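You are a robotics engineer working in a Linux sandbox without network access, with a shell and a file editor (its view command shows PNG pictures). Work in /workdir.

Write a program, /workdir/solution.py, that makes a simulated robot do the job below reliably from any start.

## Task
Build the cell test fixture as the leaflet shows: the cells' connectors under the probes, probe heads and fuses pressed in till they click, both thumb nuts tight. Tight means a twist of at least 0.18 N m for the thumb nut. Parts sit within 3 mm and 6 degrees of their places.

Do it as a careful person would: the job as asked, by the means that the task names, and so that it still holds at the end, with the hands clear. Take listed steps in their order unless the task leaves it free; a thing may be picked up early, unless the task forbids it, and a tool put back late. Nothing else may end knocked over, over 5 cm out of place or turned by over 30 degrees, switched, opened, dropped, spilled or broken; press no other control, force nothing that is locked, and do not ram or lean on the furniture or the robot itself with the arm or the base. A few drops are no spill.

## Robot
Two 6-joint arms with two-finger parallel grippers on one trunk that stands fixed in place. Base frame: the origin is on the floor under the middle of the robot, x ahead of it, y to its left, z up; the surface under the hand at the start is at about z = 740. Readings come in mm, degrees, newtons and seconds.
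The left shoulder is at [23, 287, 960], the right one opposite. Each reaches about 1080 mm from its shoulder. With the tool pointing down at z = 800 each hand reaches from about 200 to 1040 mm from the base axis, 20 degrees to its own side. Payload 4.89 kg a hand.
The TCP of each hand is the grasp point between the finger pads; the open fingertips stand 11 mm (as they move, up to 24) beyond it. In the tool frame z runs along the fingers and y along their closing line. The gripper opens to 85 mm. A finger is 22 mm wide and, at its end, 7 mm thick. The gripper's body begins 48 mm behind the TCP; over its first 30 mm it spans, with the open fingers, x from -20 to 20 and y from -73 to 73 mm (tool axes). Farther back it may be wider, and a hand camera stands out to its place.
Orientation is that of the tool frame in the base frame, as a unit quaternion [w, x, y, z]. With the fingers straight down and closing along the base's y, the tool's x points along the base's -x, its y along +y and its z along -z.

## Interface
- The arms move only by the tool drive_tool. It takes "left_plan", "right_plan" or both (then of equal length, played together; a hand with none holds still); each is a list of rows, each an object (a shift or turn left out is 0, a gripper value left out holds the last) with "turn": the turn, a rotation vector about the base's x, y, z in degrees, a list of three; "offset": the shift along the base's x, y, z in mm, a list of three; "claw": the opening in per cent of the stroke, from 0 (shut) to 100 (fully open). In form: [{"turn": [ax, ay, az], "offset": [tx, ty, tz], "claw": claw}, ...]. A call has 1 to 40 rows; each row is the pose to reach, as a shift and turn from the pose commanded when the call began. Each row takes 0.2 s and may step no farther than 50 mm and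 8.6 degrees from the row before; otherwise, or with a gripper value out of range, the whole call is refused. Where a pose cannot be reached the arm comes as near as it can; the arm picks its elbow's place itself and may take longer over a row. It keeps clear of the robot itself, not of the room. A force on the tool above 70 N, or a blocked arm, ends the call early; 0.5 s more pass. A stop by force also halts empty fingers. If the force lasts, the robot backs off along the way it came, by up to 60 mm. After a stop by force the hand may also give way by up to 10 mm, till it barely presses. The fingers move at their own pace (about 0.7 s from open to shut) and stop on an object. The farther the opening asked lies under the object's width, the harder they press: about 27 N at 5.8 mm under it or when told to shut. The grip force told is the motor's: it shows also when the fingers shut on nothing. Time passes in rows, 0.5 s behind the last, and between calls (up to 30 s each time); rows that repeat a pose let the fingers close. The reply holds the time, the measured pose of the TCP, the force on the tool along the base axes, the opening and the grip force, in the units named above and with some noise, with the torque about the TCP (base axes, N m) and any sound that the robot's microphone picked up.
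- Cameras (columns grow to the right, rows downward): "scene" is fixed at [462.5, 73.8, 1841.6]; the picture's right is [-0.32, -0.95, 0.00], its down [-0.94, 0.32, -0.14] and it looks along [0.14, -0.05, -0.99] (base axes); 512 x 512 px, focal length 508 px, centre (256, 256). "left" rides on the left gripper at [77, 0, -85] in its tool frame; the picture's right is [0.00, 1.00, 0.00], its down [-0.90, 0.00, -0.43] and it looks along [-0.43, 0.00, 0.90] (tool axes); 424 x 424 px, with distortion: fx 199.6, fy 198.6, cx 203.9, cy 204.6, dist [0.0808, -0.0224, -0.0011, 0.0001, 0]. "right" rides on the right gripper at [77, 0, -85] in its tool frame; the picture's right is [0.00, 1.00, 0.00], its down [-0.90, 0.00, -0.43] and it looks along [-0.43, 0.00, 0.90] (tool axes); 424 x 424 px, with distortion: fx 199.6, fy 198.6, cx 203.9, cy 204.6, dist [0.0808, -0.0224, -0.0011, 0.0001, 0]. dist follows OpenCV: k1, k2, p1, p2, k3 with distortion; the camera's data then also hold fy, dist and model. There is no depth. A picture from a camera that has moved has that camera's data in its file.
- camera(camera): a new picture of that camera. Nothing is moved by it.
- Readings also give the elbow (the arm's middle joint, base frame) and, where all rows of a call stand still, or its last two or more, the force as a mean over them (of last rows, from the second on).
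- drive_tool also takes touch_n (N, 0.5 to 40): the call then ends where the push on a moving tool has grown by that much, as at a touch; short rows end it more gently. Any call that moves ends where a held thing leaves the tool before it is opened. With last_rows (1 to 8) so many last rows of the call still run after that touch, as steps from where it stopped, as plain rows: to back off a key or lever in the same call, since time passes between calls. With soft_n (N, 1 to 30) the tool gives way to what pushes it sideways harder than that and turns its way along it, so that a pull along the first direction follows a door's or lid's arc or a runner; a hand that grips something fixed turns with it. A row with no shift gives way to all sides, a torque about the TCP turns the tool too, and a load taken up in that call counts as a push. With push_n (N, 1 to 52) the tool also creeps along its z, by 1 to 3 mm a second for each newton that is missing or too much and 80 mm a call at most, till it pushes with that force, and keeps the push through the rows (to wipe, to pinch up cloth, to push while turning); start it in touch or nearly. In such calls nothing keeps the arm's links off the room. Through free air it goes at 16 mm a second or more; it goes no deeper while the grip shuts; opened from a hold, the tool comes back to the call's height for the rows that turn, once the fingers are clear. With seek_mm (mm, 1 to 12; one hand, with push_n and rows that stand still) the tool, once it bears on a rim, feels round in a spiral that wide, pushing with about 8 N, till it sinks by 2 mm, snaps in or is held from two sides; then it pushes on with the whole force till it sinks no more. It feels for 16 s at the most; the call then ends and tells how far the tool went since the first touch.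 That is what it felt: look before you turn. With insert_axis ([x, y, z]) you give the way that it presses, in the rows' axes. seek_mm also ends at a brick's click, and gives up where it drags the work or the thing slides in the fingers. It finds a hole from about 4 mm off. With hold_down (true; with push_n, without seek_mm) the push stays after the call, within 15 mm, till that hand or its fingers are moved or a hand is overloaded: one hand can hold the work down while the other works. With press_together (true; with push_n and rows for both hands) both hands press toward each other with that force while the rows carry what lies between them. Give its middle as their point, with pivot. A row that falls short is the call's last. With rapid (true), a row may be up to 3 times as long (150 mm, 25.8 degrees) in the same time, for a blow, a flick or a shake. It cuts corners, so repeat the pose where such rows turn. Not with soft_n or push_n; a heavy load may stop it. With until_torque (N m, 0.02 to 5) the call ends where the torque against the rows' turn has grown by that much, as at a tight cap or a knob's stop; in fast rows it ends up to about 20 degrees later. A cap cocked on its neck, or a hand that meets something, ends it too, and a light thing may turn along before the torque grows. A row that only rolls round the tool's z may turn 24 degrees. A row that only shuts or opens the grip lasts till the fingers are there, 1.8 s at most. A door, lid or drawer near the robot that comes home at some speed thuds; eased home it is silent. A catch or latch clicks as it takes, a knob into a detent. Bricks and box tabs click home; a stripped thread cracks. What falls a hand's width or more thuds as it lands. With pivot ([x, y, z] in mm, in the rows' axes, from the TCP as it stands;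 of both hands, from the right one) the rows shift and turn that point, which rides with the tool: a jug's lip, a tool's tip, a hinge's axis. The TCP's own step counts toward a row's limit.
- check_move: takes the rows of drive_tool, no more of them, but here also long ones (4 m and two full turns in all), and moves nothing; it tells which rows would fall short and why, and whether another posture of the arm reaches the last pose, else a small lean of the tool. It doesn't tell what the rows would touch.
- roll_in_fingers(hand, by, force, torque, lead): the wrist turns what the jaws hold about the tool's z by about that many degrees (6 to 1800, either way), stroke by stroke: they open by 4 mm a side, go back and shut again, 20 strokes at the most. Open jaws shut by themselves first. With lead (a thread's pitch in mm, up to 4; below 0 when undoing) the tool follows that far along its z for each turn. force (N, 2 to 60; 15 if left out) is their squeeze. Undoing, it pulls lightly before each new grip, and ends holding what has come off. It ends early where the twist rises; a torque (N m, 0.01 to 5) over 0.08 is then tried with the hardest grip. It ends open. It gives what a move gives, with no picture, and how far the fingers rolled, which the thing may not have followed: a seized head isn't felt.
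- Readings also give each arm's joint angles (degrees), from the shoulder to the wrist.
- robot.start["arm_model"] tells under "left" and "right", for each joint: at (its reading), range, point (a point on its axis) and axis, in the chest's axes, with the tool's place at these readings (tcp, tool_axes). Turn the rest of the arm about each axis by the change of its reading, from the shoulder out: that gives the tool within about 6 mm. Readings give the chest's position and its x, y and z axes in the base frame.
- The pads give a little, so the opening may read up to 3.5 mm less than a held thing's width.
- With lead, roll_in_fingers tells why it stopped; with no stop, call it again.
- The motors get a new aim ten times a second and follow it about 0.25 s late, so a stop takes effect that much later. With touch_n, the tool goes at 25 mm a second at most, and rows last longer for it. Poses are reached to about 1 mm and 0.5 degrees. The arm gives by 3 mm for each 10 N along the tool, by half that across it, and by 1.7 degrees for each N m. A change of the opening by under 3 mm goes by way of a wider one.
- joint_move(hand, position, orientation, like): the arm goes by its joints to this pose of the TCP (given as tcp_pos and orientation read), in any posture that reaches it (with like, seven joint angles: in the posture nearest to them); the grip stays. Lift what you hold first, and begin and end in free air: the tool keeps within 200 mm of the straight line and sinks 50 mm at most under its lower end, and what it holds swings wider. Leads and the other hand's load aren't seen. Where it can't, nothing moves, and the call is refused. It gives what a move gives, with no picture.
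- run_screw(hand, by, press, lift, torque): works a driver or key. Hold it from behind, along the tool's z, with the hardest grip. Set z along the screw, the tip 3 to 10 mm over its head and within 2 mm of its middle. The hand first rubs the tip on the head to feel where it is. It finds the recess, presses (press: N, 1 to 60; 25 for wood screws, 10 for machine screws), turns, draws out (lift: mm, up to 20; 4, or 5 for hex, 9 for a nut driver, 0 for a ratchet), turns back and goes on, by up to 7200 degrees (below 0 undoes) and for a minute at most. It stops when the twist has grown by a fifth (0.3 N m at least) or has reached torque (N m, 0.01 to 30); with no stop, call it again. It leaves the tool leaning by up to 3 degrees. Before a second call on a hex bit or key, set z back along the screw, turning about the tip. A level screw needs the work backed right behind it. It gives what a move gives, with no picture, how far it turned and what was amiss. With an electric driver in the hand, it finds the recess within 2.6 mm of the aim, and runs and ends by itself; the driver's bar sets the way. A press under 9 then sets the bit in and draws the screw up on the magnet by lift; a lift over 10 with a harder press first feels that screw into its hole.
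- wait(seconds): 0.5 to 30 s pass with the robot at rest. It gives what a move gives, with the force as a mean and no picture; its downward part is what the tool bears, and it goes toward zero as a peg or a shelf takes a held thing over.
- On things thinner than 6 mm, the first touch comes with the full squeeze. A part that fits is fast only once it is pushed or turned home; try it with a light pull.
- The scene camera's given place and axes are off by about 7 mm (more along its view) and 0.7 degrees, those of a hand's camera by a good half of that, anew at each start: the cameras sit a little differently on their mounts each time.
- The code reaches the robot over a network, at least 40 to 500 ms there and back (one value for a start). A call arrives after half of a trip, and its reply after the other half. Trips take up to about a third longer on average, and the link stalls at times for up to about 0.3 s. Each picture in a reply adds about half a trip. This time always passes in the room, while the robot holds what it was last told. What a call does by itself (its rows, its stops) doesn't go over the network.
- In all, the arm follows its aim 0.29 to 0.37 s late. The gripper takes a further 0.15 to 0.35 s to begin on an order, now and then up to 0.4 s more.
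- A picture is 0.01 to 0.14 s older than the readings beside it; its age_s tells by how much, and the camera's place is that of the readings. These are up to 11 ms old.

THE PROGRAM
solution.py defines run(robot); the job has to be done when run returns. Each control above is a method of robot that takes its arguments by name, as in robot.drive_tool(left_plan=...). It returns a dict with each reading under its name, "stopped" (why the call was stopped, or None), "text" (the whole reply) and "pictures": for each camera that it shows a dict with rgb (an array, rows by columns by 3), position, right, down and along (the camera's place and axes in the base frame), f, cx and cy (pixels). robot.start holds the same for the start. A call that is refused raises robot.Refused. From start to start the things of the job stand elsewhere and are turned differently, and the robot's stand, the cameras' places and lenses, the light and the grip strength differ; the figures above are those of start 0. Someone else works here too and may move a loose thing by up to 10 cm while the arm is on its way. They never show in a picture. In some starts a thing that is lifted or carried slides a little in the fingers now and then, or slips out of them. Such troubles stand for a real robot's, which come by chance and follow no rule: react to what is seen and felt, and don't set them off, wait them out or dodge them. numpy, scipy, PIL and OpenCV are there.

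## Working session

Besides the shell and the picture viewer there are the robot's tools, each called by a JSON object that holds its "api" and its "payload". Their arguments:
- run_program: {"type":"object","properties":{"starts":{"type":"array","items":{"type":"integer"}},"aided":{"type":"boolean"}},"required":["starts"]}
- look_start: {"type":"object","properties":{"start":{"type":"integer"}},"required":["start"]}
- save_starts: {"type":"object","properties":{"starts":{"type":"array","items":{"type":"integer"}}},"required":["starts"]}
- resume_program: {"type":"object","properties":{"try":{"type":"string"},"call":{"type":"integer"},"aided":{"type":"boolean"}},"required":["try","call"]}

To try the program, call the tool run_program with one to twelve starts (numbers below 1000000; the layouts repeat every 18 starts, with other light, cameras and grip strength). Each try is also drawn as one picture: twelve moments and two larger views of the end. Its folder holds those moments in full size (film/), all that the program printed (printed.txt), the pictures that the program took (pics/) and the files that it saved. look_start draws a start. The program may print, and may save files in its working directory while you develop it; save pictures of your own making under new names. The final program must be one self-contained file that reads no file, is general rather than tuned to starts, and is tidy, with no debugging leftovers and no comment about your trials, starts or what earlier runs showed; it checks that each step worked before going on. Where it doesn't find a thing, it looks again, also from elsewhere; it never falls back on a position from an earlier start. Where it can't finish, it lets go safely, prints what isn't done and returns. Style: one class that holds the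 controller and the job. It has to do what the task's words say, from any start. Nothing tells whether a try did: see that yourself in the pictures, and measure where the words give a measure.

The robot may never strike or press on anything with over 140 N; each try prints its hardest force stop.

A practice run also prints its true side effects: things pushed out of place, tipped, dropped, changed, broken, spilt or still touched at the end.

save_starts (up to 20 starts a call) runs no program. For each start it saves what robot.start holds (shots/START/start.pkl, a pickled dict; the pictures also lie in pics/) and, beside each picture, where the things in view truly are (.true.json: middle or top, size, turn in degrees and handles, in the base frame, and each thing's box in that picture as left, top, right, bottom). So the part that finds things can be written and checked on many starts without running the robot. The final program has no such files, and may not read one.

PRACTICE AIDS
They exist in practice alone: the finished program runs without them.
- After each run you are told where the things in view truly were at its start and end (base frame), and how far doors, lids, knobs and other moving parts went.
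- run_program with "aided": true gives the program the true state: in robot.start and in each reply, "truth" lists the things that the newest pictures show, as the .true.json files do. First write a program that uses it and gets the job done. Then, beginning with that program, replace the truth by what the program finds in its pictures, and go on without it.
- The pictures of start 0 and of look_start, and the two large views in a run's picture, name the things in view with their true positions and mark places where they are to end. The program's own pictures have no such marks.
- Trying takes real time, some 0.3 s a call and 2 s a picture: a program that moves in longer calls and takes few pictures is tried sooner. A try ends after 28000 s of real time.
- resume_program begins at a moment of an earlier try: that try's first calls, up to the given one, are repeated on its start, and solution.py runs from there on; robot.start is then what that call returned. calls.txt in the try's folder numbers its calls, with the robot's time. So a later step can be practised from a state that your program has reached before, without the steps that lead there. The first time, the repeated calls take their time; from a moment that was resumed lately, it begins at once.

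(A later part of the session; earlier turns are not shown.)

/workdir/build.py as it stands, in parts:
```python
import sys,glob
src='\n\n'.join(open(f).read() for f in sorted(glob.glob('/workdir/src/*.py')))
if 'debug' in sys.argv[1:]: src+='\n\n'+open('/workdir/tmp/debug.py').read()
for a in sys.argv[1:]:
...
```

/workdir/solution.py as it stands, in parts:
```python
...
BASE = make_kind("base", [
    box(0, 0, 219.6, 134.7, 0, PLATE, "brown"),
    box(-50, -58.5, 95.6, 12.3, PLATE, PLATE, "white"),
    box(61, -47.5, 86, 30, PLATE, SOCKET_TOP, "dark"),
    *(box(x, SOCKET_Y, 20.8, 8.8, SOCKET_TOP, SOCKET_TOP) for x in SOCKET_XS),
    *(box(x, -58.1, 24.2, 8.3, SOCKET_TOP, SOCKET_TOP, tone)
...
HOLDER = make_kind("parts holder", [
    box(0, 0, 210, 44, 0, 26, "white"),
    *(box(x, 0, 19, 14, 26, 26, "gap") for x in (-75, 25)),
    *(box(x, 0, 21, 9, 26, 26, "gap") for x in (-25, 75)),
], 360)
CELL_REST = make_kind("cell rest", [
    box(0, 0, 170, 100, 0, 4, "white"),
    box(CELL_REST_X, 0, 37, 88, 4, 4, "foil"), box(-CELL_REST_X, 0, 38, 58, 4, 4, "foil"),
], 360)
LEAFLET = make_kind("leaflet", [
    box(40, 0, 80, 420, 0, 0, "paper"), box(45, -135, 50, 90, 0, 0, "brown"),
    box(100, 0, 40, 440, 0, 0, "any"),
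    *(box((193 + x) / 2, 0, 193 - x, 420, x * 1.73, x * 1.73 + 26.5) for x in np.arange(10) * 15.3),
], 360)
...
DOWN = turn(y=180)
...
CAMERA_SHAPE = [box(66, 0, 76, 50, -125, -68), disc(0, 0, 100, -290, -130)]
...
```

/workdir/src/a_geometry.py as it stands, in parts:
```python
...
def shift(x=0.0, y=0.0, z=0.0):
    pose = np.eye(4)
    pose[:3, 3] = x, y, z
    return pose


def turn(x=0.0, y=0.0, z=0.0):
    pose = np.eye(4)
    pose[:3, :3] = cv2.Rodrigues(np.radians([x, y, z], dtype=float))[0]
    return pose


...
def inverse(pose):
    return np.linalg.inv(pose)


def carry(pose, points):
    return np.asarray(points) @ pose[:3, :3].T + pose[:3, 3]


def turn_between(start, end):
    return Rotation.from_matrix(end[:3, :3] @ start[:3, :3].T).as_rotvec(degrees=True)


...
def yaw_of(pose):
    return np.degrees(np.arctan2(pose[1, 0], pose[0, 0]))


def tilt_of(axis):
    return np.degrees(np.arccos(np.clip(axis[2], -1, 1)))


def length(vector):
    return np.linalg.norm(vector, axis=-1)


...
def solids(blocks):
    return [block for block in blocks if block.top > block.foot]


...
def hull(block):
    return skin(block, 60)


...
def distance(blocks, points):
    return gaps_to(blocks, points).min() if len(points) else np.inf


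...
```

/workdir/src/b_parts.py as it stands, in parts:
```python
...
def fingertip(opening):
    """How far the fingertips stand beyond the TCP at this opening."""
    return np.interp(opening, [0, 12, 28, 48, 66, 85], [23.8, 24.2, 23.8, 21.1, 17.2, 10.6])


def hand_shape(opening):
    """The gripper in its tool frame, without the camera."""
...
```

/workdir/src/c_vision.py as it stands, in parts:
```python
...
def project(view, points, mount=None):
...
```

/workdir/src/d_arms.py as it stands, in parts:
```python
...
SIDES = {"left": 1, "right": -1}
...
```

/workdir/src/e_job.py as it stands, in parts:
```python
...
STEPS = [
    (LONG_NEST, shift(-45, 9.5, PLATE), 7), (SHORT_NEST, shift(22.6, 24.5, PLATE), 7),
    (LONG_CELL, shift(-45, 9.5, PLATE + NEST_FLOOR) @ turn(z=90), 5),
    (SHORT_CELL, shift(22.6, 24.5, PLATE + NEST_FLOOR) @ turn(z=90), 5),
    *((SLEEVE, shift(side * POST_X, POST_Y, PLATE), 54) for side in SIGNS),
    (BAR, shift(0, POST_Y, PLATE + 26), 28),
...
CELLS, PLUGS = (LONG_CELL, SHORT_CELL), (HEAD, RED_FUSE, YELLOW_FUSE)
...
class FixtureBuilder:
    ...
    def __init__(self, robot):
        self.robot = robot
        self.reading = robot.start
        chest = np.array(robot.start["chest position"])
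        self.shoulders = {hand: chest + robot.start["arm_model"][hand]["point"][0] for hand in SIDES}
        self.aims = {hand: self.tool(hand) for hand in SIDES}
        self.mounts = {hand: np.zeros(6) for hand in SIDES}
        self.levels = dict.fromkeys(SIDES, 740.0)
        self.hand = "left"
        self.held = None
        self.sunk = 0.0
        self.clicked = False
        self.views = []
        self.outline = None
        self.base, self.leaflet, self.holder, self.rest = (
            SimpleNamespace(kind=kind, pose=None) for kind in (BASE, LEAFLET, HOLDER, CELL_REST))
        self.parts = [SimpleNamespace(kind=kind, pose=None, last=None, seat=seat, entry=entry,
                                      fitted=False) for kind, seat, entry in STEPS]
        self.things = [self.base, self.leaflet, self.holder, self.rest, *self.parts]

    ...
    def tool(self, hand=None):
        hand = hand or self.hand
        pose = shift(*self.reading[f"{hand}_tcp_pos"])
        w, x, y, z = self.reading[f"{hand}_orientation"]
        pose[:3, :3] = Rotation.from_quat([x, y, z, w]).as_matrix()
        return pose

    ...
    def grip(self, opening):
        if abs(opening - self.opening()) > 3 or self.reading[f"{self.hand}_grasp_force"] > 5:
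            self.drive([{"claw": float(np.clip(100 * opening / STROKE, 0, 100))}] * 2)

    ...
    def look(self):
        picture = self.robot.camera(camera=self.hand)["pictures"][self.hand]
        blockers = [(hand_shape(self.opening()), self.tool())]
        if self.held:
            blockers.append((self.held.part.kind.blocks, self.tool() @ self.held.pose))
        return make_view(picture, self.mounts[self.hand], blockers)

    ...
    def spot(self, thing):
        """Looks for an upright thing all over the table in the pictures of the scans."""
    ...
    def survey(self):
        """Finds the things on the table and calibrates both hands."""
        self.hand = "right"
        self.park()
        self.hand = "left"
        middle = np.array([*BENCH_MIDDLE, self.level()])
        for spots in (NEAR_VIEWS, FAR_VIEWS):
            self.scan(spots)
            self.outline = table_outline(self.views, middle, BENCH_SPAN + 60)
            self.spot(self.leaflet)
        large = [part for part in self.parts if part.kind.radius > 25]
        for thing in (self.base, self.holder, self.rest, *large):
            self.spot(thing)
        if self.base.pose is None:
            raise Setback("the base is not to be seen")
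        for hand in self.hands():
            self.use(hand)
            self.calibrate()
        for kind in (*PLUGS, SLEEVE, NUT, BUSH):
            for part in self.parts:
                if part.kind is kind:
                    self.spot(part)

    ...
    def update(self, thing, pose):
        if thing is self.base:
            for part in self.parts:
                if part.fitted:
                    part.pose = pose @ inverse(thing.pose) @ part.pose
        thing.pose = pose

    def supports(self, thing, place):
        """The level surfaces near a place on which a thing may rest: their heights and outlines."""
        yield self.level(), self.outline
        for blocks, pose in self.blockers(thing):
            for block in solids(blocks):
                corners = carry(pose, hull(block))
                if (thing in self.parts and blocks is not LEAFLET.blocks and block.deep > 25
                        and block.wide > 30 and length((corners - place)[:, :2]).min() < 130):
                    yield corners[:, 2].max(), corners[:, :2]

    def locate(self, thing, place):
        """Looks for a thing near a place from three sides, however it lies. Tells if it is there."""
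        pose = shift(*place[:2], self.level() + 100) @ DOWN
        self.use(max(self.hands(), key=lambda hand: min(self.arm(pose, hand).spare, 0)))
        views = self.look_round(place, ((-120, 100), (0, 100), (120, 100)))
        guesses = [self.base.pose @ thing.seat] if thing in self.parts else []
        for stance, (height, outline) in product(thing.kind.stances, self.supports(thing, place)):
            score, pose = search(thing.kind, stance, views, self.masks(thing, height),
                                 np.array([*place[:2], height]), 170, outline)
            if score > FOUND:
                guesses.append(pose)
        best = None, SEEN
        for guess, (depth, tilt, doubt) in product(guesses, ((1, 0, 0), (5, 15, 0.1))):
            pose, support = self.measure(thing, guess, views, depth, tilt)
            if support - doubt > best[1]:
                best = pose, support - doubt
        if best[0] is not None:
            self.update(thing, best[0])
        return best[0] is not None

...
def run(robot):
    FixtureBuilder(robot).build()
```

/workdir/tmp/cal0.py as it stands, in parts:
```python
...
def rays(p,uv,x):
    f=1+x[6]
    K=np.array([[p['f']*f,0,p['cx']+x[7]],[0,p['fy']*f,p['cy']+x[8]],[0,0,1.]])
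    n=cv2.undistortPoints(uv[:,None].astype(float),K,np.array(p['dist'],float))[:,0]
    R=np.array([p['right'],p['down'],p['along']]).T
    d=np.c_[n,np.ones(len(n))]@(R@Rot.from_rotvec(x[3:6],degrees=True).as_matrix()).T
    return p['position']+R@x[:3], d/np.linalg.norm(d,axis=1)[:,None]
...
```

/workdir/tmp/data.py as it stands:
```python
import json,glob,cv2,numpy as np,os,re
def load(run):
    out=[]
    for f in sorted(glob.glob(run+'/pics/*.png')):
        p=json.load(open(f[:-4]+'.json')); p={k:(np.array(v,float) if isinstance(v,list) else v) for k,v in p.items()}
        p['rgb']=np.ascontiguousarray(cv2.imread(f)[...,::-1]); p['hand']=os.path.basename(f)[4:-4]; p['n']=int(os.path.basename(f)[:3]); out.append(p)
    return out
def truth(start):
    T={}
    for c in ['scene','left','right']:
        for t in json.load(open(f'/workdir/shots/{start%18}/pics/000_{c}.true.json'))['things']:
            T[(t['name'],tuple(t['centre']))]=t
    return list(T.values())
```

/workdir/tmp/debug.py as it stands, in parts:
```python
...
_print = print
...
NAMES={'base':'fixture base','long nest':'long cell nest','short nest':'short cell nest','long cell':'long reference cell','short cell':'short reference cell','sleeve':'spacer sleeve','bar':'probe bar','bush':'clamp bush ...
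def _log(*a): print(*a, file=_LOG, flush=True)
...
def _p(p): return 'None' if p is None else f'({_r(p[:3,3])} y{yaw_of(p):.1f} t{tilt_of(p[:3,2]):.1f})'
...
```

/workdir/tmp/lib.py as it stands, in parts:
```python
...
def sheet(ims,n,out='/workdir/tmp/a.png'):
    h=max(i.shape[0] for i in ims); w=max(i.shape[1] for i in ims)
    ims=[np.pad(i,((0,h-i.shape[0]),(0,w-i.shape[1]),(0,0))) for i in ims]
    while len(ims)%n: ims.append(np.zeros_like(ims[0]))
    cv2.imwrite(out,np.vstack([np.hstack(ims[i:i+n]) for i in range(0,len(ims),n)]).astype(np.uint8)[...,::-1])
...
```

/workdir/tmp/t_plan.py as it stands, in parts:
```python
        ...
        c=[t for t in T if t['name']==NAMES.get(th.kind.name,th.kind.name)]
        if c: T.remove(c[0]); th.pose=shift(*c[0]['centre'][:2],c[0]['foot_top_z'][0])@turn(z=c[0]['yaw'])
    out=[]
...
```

```bash
cd /workdir && sed -i 's/if (thing in self.parts and blocks is not/if (thing.kind.grips and blocks is not/; s/ if thing in self.parts else \[\]/ if thing.kind.grips else []/' src/e_job.py && cat > tmp/mock.py <<'E'
"""Crude stand-in for the robot: catches logic errors only."""
import sys,os,pickle,time,json,numpy as np,cv2
os.makedirs('/workdir/tmp/mockrun',exist_ok=True)
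start=int(sys.argv[1]); pdrop=float(sys.argv[2]); seed=int(sys.argv[3]) if len(sys.argv)>3 else 0
d=f'/workdir/tmp/mockrun/{start}_{seed}'; os.makedirs(d,exist_ok=True); os.chdir(d)
import glob
exec('\n\n'.join(open(f).read() for f in sorted(glob.glob('/workdir/src/*.py'))+['/workdir/tmp/debug.py']))
sys.path.insert(0,'/workdir/tmp'); from data import truth
CAM=np.array([[0,-.9031,-.4295,77],[1,0,0,0],[0,-.4295,.9031,-85],[0,0,0,1.]])
COL=dict(brown=(150,108,73),white=(200,200,200),dark=(70,70,72),red=(208,68,66),yellow=(230,200,75),violet=(62,106,196),foil=(55,55,55),label=(220,220,220),brass=(225,190,70),bore=(60,45,20),green=(77,168,102),gap=(60,70,90),paper=(190,190,190),any=None)
rng=np.random.default_rng(seed)
gx,gy=np.meshgrid(np.arange(424.),np.arange(424.))
Kc=np.array([[199.6,0,203.9],[0,198.6,204.6],[0,0,1]]); DIST=np.array([0.0808,-0.0224,-0.0011,0.0001,0])
RAYS=np.dstack([cv2.undistortPoints(np.dstack([gx,gy]).reshape(-1,1,2),Kc,DIST).reshape(424,424,2),np.ones((424,424))])
class Mock:
    class Refused(Exception): pass
    def __init__(s):
        s.start=pickle.load(open(f'/workdir/shots/{start%18}/start.pkl','rb')); s.r={k:v for k,v in s.start.items() if k not in('pictures','arm_model')}
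        s.tool={h:shift(*s.r[h+'_tcp_pos'])@DOWN for h in SIDES}; s.cmd=dict(s.tool); s.w={h:85. for h in SIDES}; s.held=None; T=truth(start); s.things=[]
        for k in [BASE]+[k for k,_,_ in STEPS]:
            c=[t for t in T if t['name']==NAMES.get(k.name,k.name)]
            if c: T.remove(c[0]); p=shift(*c[0]['centre'][:2],c[0]['foot_top_z'][0])@turn(z=c[0]['yaw'])
            else: p=shift(rng.uniform(450,550),rng.uniform(-450,-380),740)
            s.things.append(SimpleNamespace(kind=k,pose=p,done=False))
        B=s.things[0].pose; s.B=B
        s.things+=[SimpleNamespace(kind=CELL_REST,pose=s.things[3].pose@shift(0,-43,-14)@turn(z=90)),SimpleNamespace(kind=LEAFLET,pose=shift(max(t.pose[0,3] for t in s.things[:5]+[s.things[7]])+95,150,740))]
        for y in (-185,-285,-85,-385,-235):
            for x in (650,600,700,750,520):
                H=shift(x,y,740)@turn(z=-90)
                if all(distance(HOLDER.blocks,carry(inverse(H)@t.pose,t.kind.body))>25 for t in s.things): break
            else: continue
            break
        s.H=H; s.things.append(SimpleNamespace(kind=HOLDER,pose=H))
    def camera(s,camera):
        C=s.tool[camera]@CAM; rays=RAYS@C[:3,:3].T; eye=C[:3,3]
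        t=np.where(rays[...,2]<0,(740-eye[2])/np.minimum(rays[...,2],-1e-6),1e9); P=eye+t[...,None]*rays
        im=np.where(((P[...,0]>250)&(P[...,0]<1200)&(np.abs(P[...,1])<720))[...,None],(52,103,155),(140,140,130)).astype(np.float32)
        v=SimpleNamespace(given=C,mount=np.zeros(6),focal=np.array([199.6,198.6]),centre=np.array([203.9,204.6]),dist=DIST)
        for blocks,pose in [(th.kind.blocks,th.pose) for th in s.things]+[([b._replace(tone='dark') for b in hand_shape(s.w[camera])[1:]],s.tool[camera])]:
            inv=inverse(pose); o=carry(inv,eye)
            for b in blocks:
                if b.tone=='any' or (blocks is LEAFLET.blocks and b.top==0) or (blocks is CELL_REST.blocks and b.tone=='foil'): continue
                px=project(v,carry(pose,hull(b))); lo=np.clip(px.min(0)-6,0,424).astype(int); hi=np.clip(px.max(0)+7,0,424).astype(int)
                if (hi<=lo).any(): continue
                sl=np.s_[lo[1]:hi[1],lo[0]:hi[0]]; r=rays[sl]@inv[:3,:3].T; r[np.abs(r)<1e-9]=1e-9
                half=np.array([b.wide,b.deep,b.top-b.foot+.04])/2; q=o-[b.x,b.y,(b.top+b.foot)/2+(.05 if b.top==b.foot else 0)]
                a1,a2=(-half-q)/r,(half-q)/r; en,le=np.minimum(a1,a2),np.maximum(a1,a2)
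                if b.round:
                    sq=(r[...,:2]**2).sum(-1); m=-(r[...,:2]*q[:2]).sum(-1)/sq; ins=m*m-((q[:2]**2).sum()-half[0]**2)/sq; sp=np.sign(ins)*np.sqrt(abs(ins)); en[...,:2]=(m-sp)[...,None]; le[...,:2]=(m+sp)[...,None]
                te=en.max(-1); hit=(te<le.min(-1))&(te>1)&(te<t[sl]); ax=en.argmax(-1)
                n=-np.eye(3)[ax]*np.sign(r)
                if b.round: rad=(q+te[...,None]*r)*[1,1,0]/half[0]; n=np.where((ax<2)[...,None],rad,n)
                col=np.array(COL[b.tone] if b.tone else ((190,190,190) if blocks is LEAFLET.blocks else (150,150,150) if b.top>b.foot else (35,35,35)))
                if blocks is LEAFLET.blocks:
                    L=q+te[...,None]*r+[b.x,b.y,0]; col=np.where(((abs(L[...,0]-45)<25)&(abs(L[...,1]+135)<45))[...,None],COL['brown'],col)
                im[sl][hit]=(col*(.55+.45*np.clip(n@pose[2,:3],0,1))[...,None])[hit]; t[sl][hit]=te[hit]
        im=np.clip(cv2.GaussianBlur(im,(0,0),.8)+rng.normal(0,1.5,im.shape),0,255).astype(np.uint8); cv2.imwrite(f'{_R.n+1:03d}.png',im[...,::-1])
        tr=[dict(name=NAMES.get(th.kind.name,th.kind.name),centre=carry(th.pose,[0,0,th.kind.height/2]),yaw=yaw_of(th.pose),tilt=round(tilt_of(th.pose[:3,2]))) for th in s.things]
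        return dict(truth=tr,pictures={camera:dict(rgb=im,position=eye,right=C[:3,0],down=C[:3,1],along=C[:3,2],f=199.6,fy=198.6,cx=203.9,cy=204.6,dist=DIST)})
    def floor(s,th):
        for k,seat,e in STEPS:
            if k is th.kind and length((s.B@seat-th.pose)[:2,3])<2 and th.pose[2,2]>.99: return (s.B@seat)[2,3],True
        if th.kind in PLUGS and th.pose[2,2]>.99 and min(length((s.H@shift(x)-th.pose)[:2,3]) for x in(-75,-25,25,75))<2: return 766-th.kind.blocks[0].foot,False
        pts=carry(th.pose,th.kind.body); z=740
        for o in s.things:
            if o is not th:
                for b in solids(o.kind.blocks):
                    L=carry(inverse(o.pose),pts); L[:,2]=b.top-.1
                    if o.pose[2,2]>.99 and distance([b],L)<0: z=max(z,o.pose[2,3]+b.top)
        return z+th.pose[2,3]-pts[:,2].min(),False
    def reply(s,h,stopped=None,text='',F=0):
        T=s.tool[h]; x,y,z,w=Rotation.from_matrix(T[:3,:3]).as_quat()
        s.r.update({h+'_tcp_pos':list(T[:3,3]),h+'_orientation':[w,x,y,z],h+'_width':round(s.w[h],1),h+'_grasp_force':30 if s.held or s.w[h]==0 else 0,h+'_force':[0,0,F],'stopped':stopped,'text':text+(stopped or '')}); return dict(s.r)
    def carry_held(s,h):
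        if s.held: s.held[0].pose=s.tool[h]@s.held[1]
    def drive_tool(s,left_plan=None,right_plan=None,push_n=None,**k):
        h='left' if left_plan else 'right'; rows=left_plan or right_plan; assert 1<=len(rows)<=40; c0=s.cmd[h]; prev=np.zeros(6); s.r['clock']+=.2*len(rows)+.8
        if push_n:
            d=(s.held[0].pose[2,3]-s.floor(s.held[0])[0]) if s.held else s.tool[h][2,3]-fingertip(s.w[h])-740
            go=min(d,len(rows)*.3*push_n); s.tool[h]=shift(z=-go)@s.tool[h]; s.carry_held(h); F=push_n*(go==d); s.cmd[h]=shift(z=-.47*F)@s.tool[h]
            return s.reply(h,None,'heard: snap' if s.held and F and s.floor(s.held[0])[1] and s.held[0].kind in PLUGS else '',F)
        for row in rows:
            if 'claw' in row:
                w=row['claw']*.85
                if s.held and w>s.w[h]:
                    th=s.held[0]; s.held=None; z,th.done=s.floor(th); th.pose[2,3]=z
                if s.held: continue
                if w<s.w[h]:
                    for th in s.things:
                        if not th.kind.grips: continue
                        L=carry(inverse(s.tool[h])@th.pose,th.kind.body); m=(abs(L[:,0])<11)&(L[:,2]<fingertip(30))&(L[:,2]>-15)&(abs(L[:,1])<s.w[h]/2+1)
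                        if m.sum()>2 and np.ptp(L[m,1])>w:
                            w=np.ptp(L[m,1]); s.held=[th,shift(y=-(L[m,1].max()+L[m,1].min())/2)@inverse(s.tool[h])@th.pose,rng.integers(3,25) if rng.random()<pdrop else -1]; break
                s.w[h]=w; continue
            v=np.r_[row['offset'],row['turn']]; assert length((v-prev)[:3])<=50 and length(turn_between(turn(*prev[3:]),turn(*v[3:])))<=8.6,(v,prev); prev=v
            T=turn(*v[3:])@c0; T[:3,3]=c0[:3,3]+v[:3]; s.cmd[h]=T; s.tool[h]=shift(*rng.normal(0,.4,3))@T; s.carry_held(h)
            for th in s.things:
                if not(s.held and th is s.held[0]):
                    L=carry(inverse(s.tool[h])@th.pose,th.kind.body); g=distance(hand_shape(s.w[h])+CAMERA_SHAPE,L[length(L)<300])
                    if g<-1.5: _log(f'!! MOCK COLLISION {th.kind.name} {g:.1f}')
            if s.held:
                s.held[2]-=1
                if s.held[2]==0:
                    th=s.held[0]; s.held=None; s.w[h]=0; i=rng.integers(len(th.kind.stances))
                    th.pose=shift(*th.pose[:2,3]+rng.normal(0,12,2),900)@turn(z=rng.uniform(0,360))@th.kind.stances[i]; th.pose[2,3]=s.floor(th)[0]
                    _log(f'MOCK DROP {th.kind.name} stance {i} {_p(th.pose)}'); s.cmd[h]=s.tool[h]
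                    return s.reply(h,'the held thing left the tool')
        return s.reply(h)
    def roll_in_fingers(s,hand,**k):
        th=s.held[0]; s.held=None; th.done=s.floor(th)[1]; s.w[hand]+=8; s.cmd[hand]=s.tool[hand]; return s.reply(hand,None,'the twist rose')
m=Mock(); t0=time.time(); run(m)
_print(start,seed,'done',sum(getattr(t,'done',0) for t in m.things),'calls',_R.n,f'clock {m.r["clock"]:.0f} real {time.time()-t0:.0f}')
E
(python3 tmp/mock.py 2 0 > tmp/o1 2>&1 & python3 tmp/mock.py 5 0.3 > tmp/o2 2>&1; wait; cat tmp/o1 tmp/o2); grep -hE "^==|!!|MOCK|PLA|LOCATE|Error|END" tmp/mockrun/2_0/log.txt tmp/mockrun/5_0/log.txt | cut -c1-150
```

```text
 File "<string>", line 1304, in run
  File "<string>", line 1296, in build
  File "<string>", line 955, in survey
Setback: the base is not to be seen

2 0 done 0 calls 23 clock 40 real 19
<string>", line 1299, in build
  File "<string>", line 1352, in g
  File "<string>", line 1292, in install
Setback: the long nest could not be fitted

5 0 done 0 calls 327 clock 390 real 86
END calls 23 cpu 16
== long nest at #60 t=117.99999999999999 cpu 29
  PLAN left cost 23 w 48.6 lean 0 from (817.6,563.2,740.0 y89.0 t0.0)
  PLACE table (497.5,57.5,740.0 y60.0 t0.0)
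  PLAN left cost 1 w 48.6 lean 0 from (497.5,57.5,740.0 y60.0 t0.0)
  PLACE table (497.5,57.5,740.0 y60.0 t0.0)
  PLAN left cost 1 w 48.6 lean 0 from (497.5,57.5,740.0 y60.0 t0.0)
  PLACE table (497.5,57.5,740.0 y60.0 t0.0)
  PLAN left cost 1 w 48.6 lean 0 from (497.5,57.5,740.0 y-120.0 t0.0)
  PLACE table (497.5,57.5,740.0 y-120.0 t0.0)
  PLAN left cost 1 w 48.6 lean 0 from (497.5,57.5,740.0 y-120.0 t0.0)
  PLACE table (497.5,57.5,740.0 y-120.0 t0.0)
  PLAN left cost 1 w 48.6 lean 0 from (497.5,57.5,740.0 y-120.0 t0.0)
  PLACE table (497.5,57.5,740.0 y-120.0 t0.0)
  PLAN left cost 1 w 48.6 lean 0 from (497.5,57.5,740.0 y-120.0 t0.0)
  PLACE table (497.5,57.5,740.0 y-120.0 t0.0)
  PLAN left cost 1 w 48.6 lean 0 from (497.5,57.5,740.0 y60.0 t0.0)
  PLACE table (497.5,57.5,740.0 y60.0 t0.0)
  PLAN left cost 1 w 48.6 lean 0 from (497.5,57.5,740.0 y-120.0 t0.0)
  PLACE table (497.5,57.5,740.0 y-120.0 t0.0)
  PLAN left cost 1 w 48.6 lean 0 from (497.5,57.5,740.0 y-120.0 t0.0)
  PLACE table (497.5,57.5,740.0 y-120.0 t0.0)
  PLAN left cost 1 w 48.6 lean 0 from (497.5,57.5,740.0 y-120.0 t0.0)
  PLACE table (497.5,57.5,740.0 y-120.0 t0.0)
  PLAN left cost 1 w 48.6 lean 0 from (497.5,57.5,740.0 y-120.0 t0.0)
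  PLACE table (497.5,57.5,740.0 y-120.0 t0.0)
  PLAN left cost 1 w 48.6 lean 0 from (497.5,57.5,740.0 y60.0 t0.0)
  PLACE table (497.5,57.5,740.0 y60.0 t0.0)
  PLAN left cost 1 w 48.6 lean 0 from (497.5,57.5,740.0 y60.0 t0.0)
  PLACE table (497.5,57.5,740.0 y60.0 t0.0)
!! install: the long nest could not be fitted
END calls 327 cpu 79
```

```bash
cd /workdir && grep -E "search|CAL" tmp/mockrun/2_0/log.txt tmp/mockrun/5_0/log.txt -h | head -32 | cut -c1-120; python3 - <<'E'
import sys; sys.path.insert(0,'tmp')
from lib import *
print([ (t['name'],t['centre'],t['yaw']) for t in truth(5)[:6]])
sheet([cv2.imread(f)[...,::-1] for f in sorted(glob.glob('tmp/mockrun/2_0/*.png'))[:8]],4)
E
```

```text
    search leaflet span 640 0.62 (661.7,330.1,740.0 y-7.0 t0.0)
    search leaflet span 640 0.65 (661.7,330.1,740.0 y-7.0 t0.0)
    search base span 640 0.24 (1046.3,143.6,740.0 y87.5 t0.0)
    search parts holder span 640 0.67 (598.5,-183.4,740.0 y-88.2 t0.0)
    search cell rest span 640 0.33 (1119.7,70.8,740.0 y-97.4 t0.0)
    search long nest span 640 0.50 (858.7,80.5,740.0 y155.7 t0.0)
    search short nest span 640 0.17 (595.8,-109.3,740.0 y0.0 t0.0)
    search long cell span 25 0.33 (1089.6,48.7,754.0 y-90.0 t0.0)
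    search short cell span 25 0.33 (1101.7,119.9,754.0 y-166.7 t0.0)
    search bar span 640 0.42 (873.2,139.1,740.0 y76.7 t0.0)
    search leaflet span 640 0.60 (731.7,291.3,740.0 y-11.9 t0.0)
    search leaflet span 640 0.62 (731.7,299.1,740.0 y-11.9 t0.0)
    search base span 640 0.36 (1124.6,39.2,740.0 y-86.4 t0.0)
    search parts holder span 640 0.68 (598.5,-183.4,740.0 y-88.2 t0.0)
    search cell rest span 640 0.29 (982.6,143.9,740.0 y75.0 t0.0)
    search long nest span 640 0.79 (817.6,563.2,740.0 y89.0 t0.0)
    search short nest span 640 0.17 (595.8,-109.3,740.0 y0.0 t0.0)
    search long cell span 640 0.43 (963.0,204.9,740.0 y71.9 t0.0)
    search short cell span 640 0.34 (934.6,93.1,740.0 y70.5 t0.0)
    search bar span 640 0.26 (665.8,-172.1,740.0 y165.6 t0.0)
  CAL left level 740.00 mount -0.11,0.02,0.00,0.01,0.02,0.01
  CAL right level 740.00 mount -0.14,0.06,0.10,0.02,0.03,0.02
    search probe head span 640 0.72 (887.1,1.2,740.0 y107.6 t0.0)
    search probe head span 640 0.68 (633.5,81.8,740.0 y13.5 t0.0)
    search red fuse span 640 0.67 (811.3,15.4,740.0 y150.0 t0.0)
    search yellow fuse span 640 0.85 (951.1,-112.6,740.0 y15.0 t0.0)
    search sleeve span 640 0.42 (609.8,176.6,740.0 y0.0 t0.0)
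    search sleeve span 640 0.36 (804.1,-48.6,740.0 y0.0 t0.0)
    search thumb nut span 640 0.89 (666.7,-171.9,740.0 y0.0 t0.0)
    search thumb nut span 640 0.48 (808.9,-43.9,740.0 y0.0 t0.0)
    search bush span 640 0.83 (858.7,-169.5,740.0 y0.0 t0.0)
    search bush span 640 0.82 (678.5,17.8,740.0 y0.0 t0.0)
[('fixture base', [782.0, 204.0, 776.0], 78.0), ('long cell nest', [815.0, 564.0, 747.0], 86.0), ('long reference cell', [946.0, 459.0, 756.0], -1.0), ('short cell nest', [782.0, 391.0, 747.0], 22.0), ('short reference cell', [944.0, 373.0, 756.0], -1.0), ('probe bar', [954.0, 168.0, 749.0], -106.0)]
```

View /workdir/tmp/a.png

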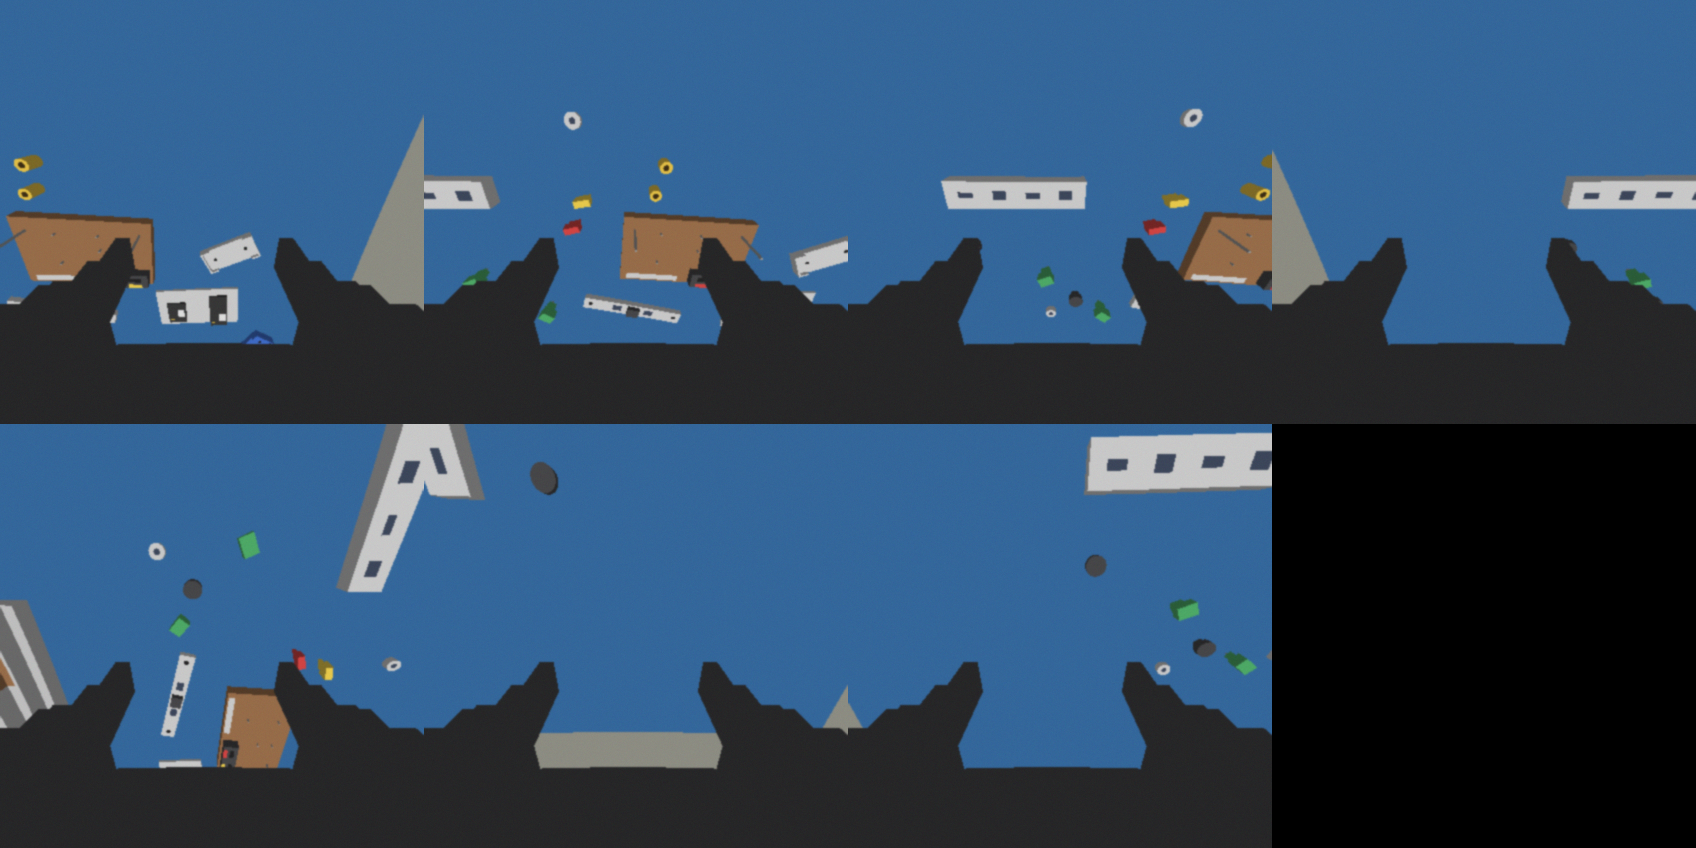

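```bash
cd /workdir && python3 - <<'E'
def sub(f,a,b,cnt=1):
    s=open(f).read(); assert a in s,(f,a); open(f,'w').write(s.replace(a,b,cnt))
J='src/e_job.py'
sub(J,'''            self.spot(self.leaflet)
''','''            self.leaflet.pose = None
            self.spot(self.base)
            self.spot(self.leaflet)
''')
sub(J,"for thing in (self.base, self.holder, self.rest, *large):","for thing in (self.holder, self.rest, *large):")
E
(python3 tmp/mock.py 2 0 > tmp/o1 2>&1 & python3 tmp/mock.py 5 0.3 > tmp/o2 2>&1; wait; cat tmp/o1 tmp/o2); grep -hE "^==|!!|MOCK|PLA|LOCATE|Error|END|leafl" tmp/mockrun/2_0/log.txt tmp/mockrun/5_0/log.txt | cut -c1-130 | uniq | head -150
```

```text
<string>", line 1301, in build
  File "<string>", line 1354, in g
  File "<string>", line 1294, in install
Setback: the long cell could not be fitted

2 0 done 2 calls 331 clock 485 real 103
e "<string>", line 1301, in build
  File "<string>", line 1354, in g
  File "<string>", line 1294, in install
Setback: the sleeve could not be fitted

5 0 done 5 calls 481 clock 726 real 190
    search leaflet span 640 0.35 (933.6,532.1,740.0 y178.9 t0.0)
    search leaflet span 640 0.40 (1089.0,-19.4,740.0 y2.5 t0.0)
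== long nest at #60 t=118.79999999999997 cpu 34
  PLAN left cost 15 w 48.6 lean 0 from (725.1,477.6,740.0 y22.2 t0.0)
  PLACE base (-45.0,9.5,18.0 y0.0 t0.0)
== short nest at #84 t=151.9999999999999 cpu 37
  PLAN left cost 36 w 48.6 lean 10 from (973.0,558.3,740.0 y152.6 t0.0)
!! take: it is not quite where it was
  PLAN left cost 39 w 48.6 lean 10 from (992.9,550.9,740.2 y57.9 t0.0)
  PLACE base (22.6,24.5,18.0 y0.0 t0.0)
== long cell at #107 t=180.79999999999976 cpu 40
  PLAN left cost 5 w 36.6 lean 0 from (859.7,373.1,754.0 y2.5 t0.0)
  PLACE table (472.5,-57.5,740.0 y-30.0 t0.0)
  PLAN right cost 24 w 36.6 lean 0 from (472.5,-57.5,740.0 y-30.0 t0.0)
  PLACE base (-45.0,9.5,27.0 y90.0 t0.0)
!! put: it does not go in
  PLACE base (-45.0,9.5,27.0 y90.0 t0.0)
!! put: it does not go in
  PLACE base (-45.0,9.5,27.0 y90.0 t0.0)
!! put: it does not go in
  PLACE table (472.5,-57.5,740.0 y-150.0 t0.0)
  PLAN right cost 17 w 36.6 lean 0 from (472.5,-57.5,740.0 y-150.0 t0.0)
  PLACE base (-45.0,9.5,27.0 y90.0 t0.0)
!! put: it does not go in
  PLACE base (-45.0,9.5,27.0 y90.0 t0.0)
!! put: it does not go in
  PLACE base (-45.0,9.5,27.0 y90.0 t0.0)
!! put: it does not go in
  PLACE table (472.5,-57.5,740.0 y-150.0 t0.0)
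  PLAN right cost 17 w 36.6 lean 0 from (472.5,-57.5,740.0 y-150.0 t0.0)
  PLACE base (-45.0,9.5,27.0 y90.0 t0.0)
!! put: it does not go in
  PLACE base (-45.0,9.5,27.0 y90.0 t0.0)
!! put: it does not go in
  PLACE base (-45.0,9.5,27.0 y90.0 t0.0)
!! put: it does not go in
  PLACE table (472.5,-57.5,740.0 y-150.0 t0.0)
  PLAN right cost 17 w 36.6 lean 0 from (472.5,-57.5,740.0 y-150.0 t0.0)
  PLACE base (-45.0,9.5,27.0 y90.0 t0.0)
!! put: it does not go in
!! install: the long cell could not be fitted
END calls 331 cpu 95
    search leaflet span 640 0.32 (949.2,330.1,740.0 y83.3 t0.0)
    search leaflet span 640 0.55 (1042.4,151.5,740.0 y0.0 t0.0)
== long nest at #64 t=126.39999999999998 cpu 36
  PLAN left cost 13 w 48.6 lean 0 from (814.2,563.2,740.0 y89.0 t0.0)
  PLACE base (-45.0,9.5,18.0 y0.0 t0.0)
== short nest at #87 t=158.79999999999987 cpu 40
  PLAN left cost 13 w 48.6 lean 0 from (782.0,391.0,740.0 y22.0 t0.0)
  PLACE base (22.6,24.5,18.0 y0.0 t0.0)
MOCK DROP short nest stance 0 (772.9,226.4,767.0 y32.9 t0.0)
!! put: it slipped out of the fingers
  LOCATE True (772.7,226.3,756.6 y32.9 t0.0) err -0.1,-0.1,-10.4 yaw -0.0 tilt 0
  PLAN left cost 21 w 48.6 lean 0 from (772.7,226.3,756.6 y-147.1 t0.0)
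  PLACE base (22.6,24.5,18.0 y180.0 t0.0)
== long cell at #130 t=216.9999999999997 cpu 52
  PLAN left cost 30 w 36.6 lean 0 from (944.6,458.9,754.0 y-2.5 t0.0)
  PLACE base (-45.0,9.5,27.0 y90.0 t0.0)
MOCK DROP long cell stance 0 (802.8,235.6,773.0 y119.4 t0.0)
!! put: it slipped out of the fingers
  LOCATE True (802.7,235.5,772.8 y119.4 t0.0) err -0.0,-0.0,-0.2 yaw 0.0 tilt 0
  PLAN left cost 30 w 36.6 lean 0 from (802.7,235.5,772.8 y119.4 t0.0)
!! take: the fingers did not close on it
  PLAN left cost 28 w 36.6 lean 0 from (802.7,235.8,773.4 y119.5 t0.0)
  PLACE base (-45.0,9.5,27.0 y90.0 t0.0)
== short cell at #183 t=290.9999999999993 cpu 70
  PLAN left cost 7 w 37.8 lean 0 from (942.8,373.5,754.0 y-2.1 t0.0)
  PLACE table (527.5,22.5,740.0 y-30.0 t0.0)
  PLAN right cost 72 w 37.8 lean 20 from (527.5,22.5,740.0 y-30.0 t0.0)
  PLACE base (22.6,24.5,27.0 y90.0 t0.0)
== sleeve at #227 t=350.999999999999 cpu 76
  PLAN left cost 12 w 18 lean 0 from (612.1,176.6,740.0 y-30.0 t0.0)
  PLACE base (90.0,42.5,18.0 y-90.0 t0.0)
MOCK DROP sleeve stance 0 (658.9,249.9,740.0 y-98.4 t0.0)
!! put: it slipped out of the fingers
  LOCATE True (658.9,249.9,740.0 y0.0 t0.0) err -0.0,0.0,0.0 yaw 0.0 tilt 0
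  PLAN left cost 10 w 18 lean 0 from (658.9,249.9,740.0 y0.0 t0.0)
  PLACE base (90.0,42.5,18.0 y-90.0 t0.0)
== sleeve at #276 t=425.1999999999986 cpu 96
  PLAN left cost 35 w 18 lean 0 from (664.3,-171.9,740.0 y180.0 t0.0)
!! take: it is not where it was
  LOCATE False None 
  LOCATE True (735.2,-228.8,756.2 y101.3 t91.1) err -227.6,-130.5,2.9 yaw 0.0 tilt 0
  PLAN right cost 94 w 18 lean 40 from (723.6,-252.1,755.7 y101.3 t88.9)
!! take: the fingers did not close on it
  PLAN right cost 94 w 18 lean 40 from (722.5,-254.3,755.9 y102.2 t88.9)
!! take: the fingers did not close on it
  PLAN right cost 94 w 18 lean 40 from (722.1,-254.0,756.1 y100.6 t88.9)
!! take: the fingers did not close on it
  PLAN right cost 94 w 18 lean 60 from (734.2,-230.3,756.5 y102.5 t88.9)
!! take: the fingers did not close on it
  PLAN right cost 94 w 18 lean 40 from (726.6,-245.2,757.0 y97.6 t88.9)
!! take: it is not where it was
  LOCATE False None 
  LOCATE True (735.1,-228.7,756.1 y65.7 t90.6) err -227.6,-130.4,3.0 yaw 0.0 tilt 0
  PLAN right cost 94 w 18 lean 40 from (723.7,-252.1,755.8 y65.7 t89.4)
!! take: the fingers did not close on it
  PLAN right cost 94 w 18 lean 40 from (722.1,-254.1,756.1 y65.9 t89.4)
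!! take: the fingers did not close on it
  PLAN right cost 95 w 18 lean 60 from (733.8,-230.7,756.3 y66.9 t89.4)
!! take: the fingers did not close on it
  PLAN right cost 94 w 18 lean 40 from (730.6,-247.6,756.8 y69.6 t89.4)
!! take: the fingers did not close on it
  PLAN right cost 95 w 18 lean 60 from (738.8,-232.4,757.1 y64.3 t89.4)
!! take: the fingers did not close on it
  PLAN right cost 94 w 18 lean 40 from (726.3,-246.9,757.5 y61.6 t89.4)
!! take: the fingers did not close on it
  PLAN right cost 95 w 18 lean 60 from (734.3,-230.0,757.7 y65.2 t89.4)
!! take: the fingers did not close on it
  PLAN right cost 94 w 18 lean 40 from (725.6,-247.9,757.9 y61.9 t89.4)
!! take: it is not where it was
!! install: the sleeve could not be fitted
END calls 481 cpu 177
```

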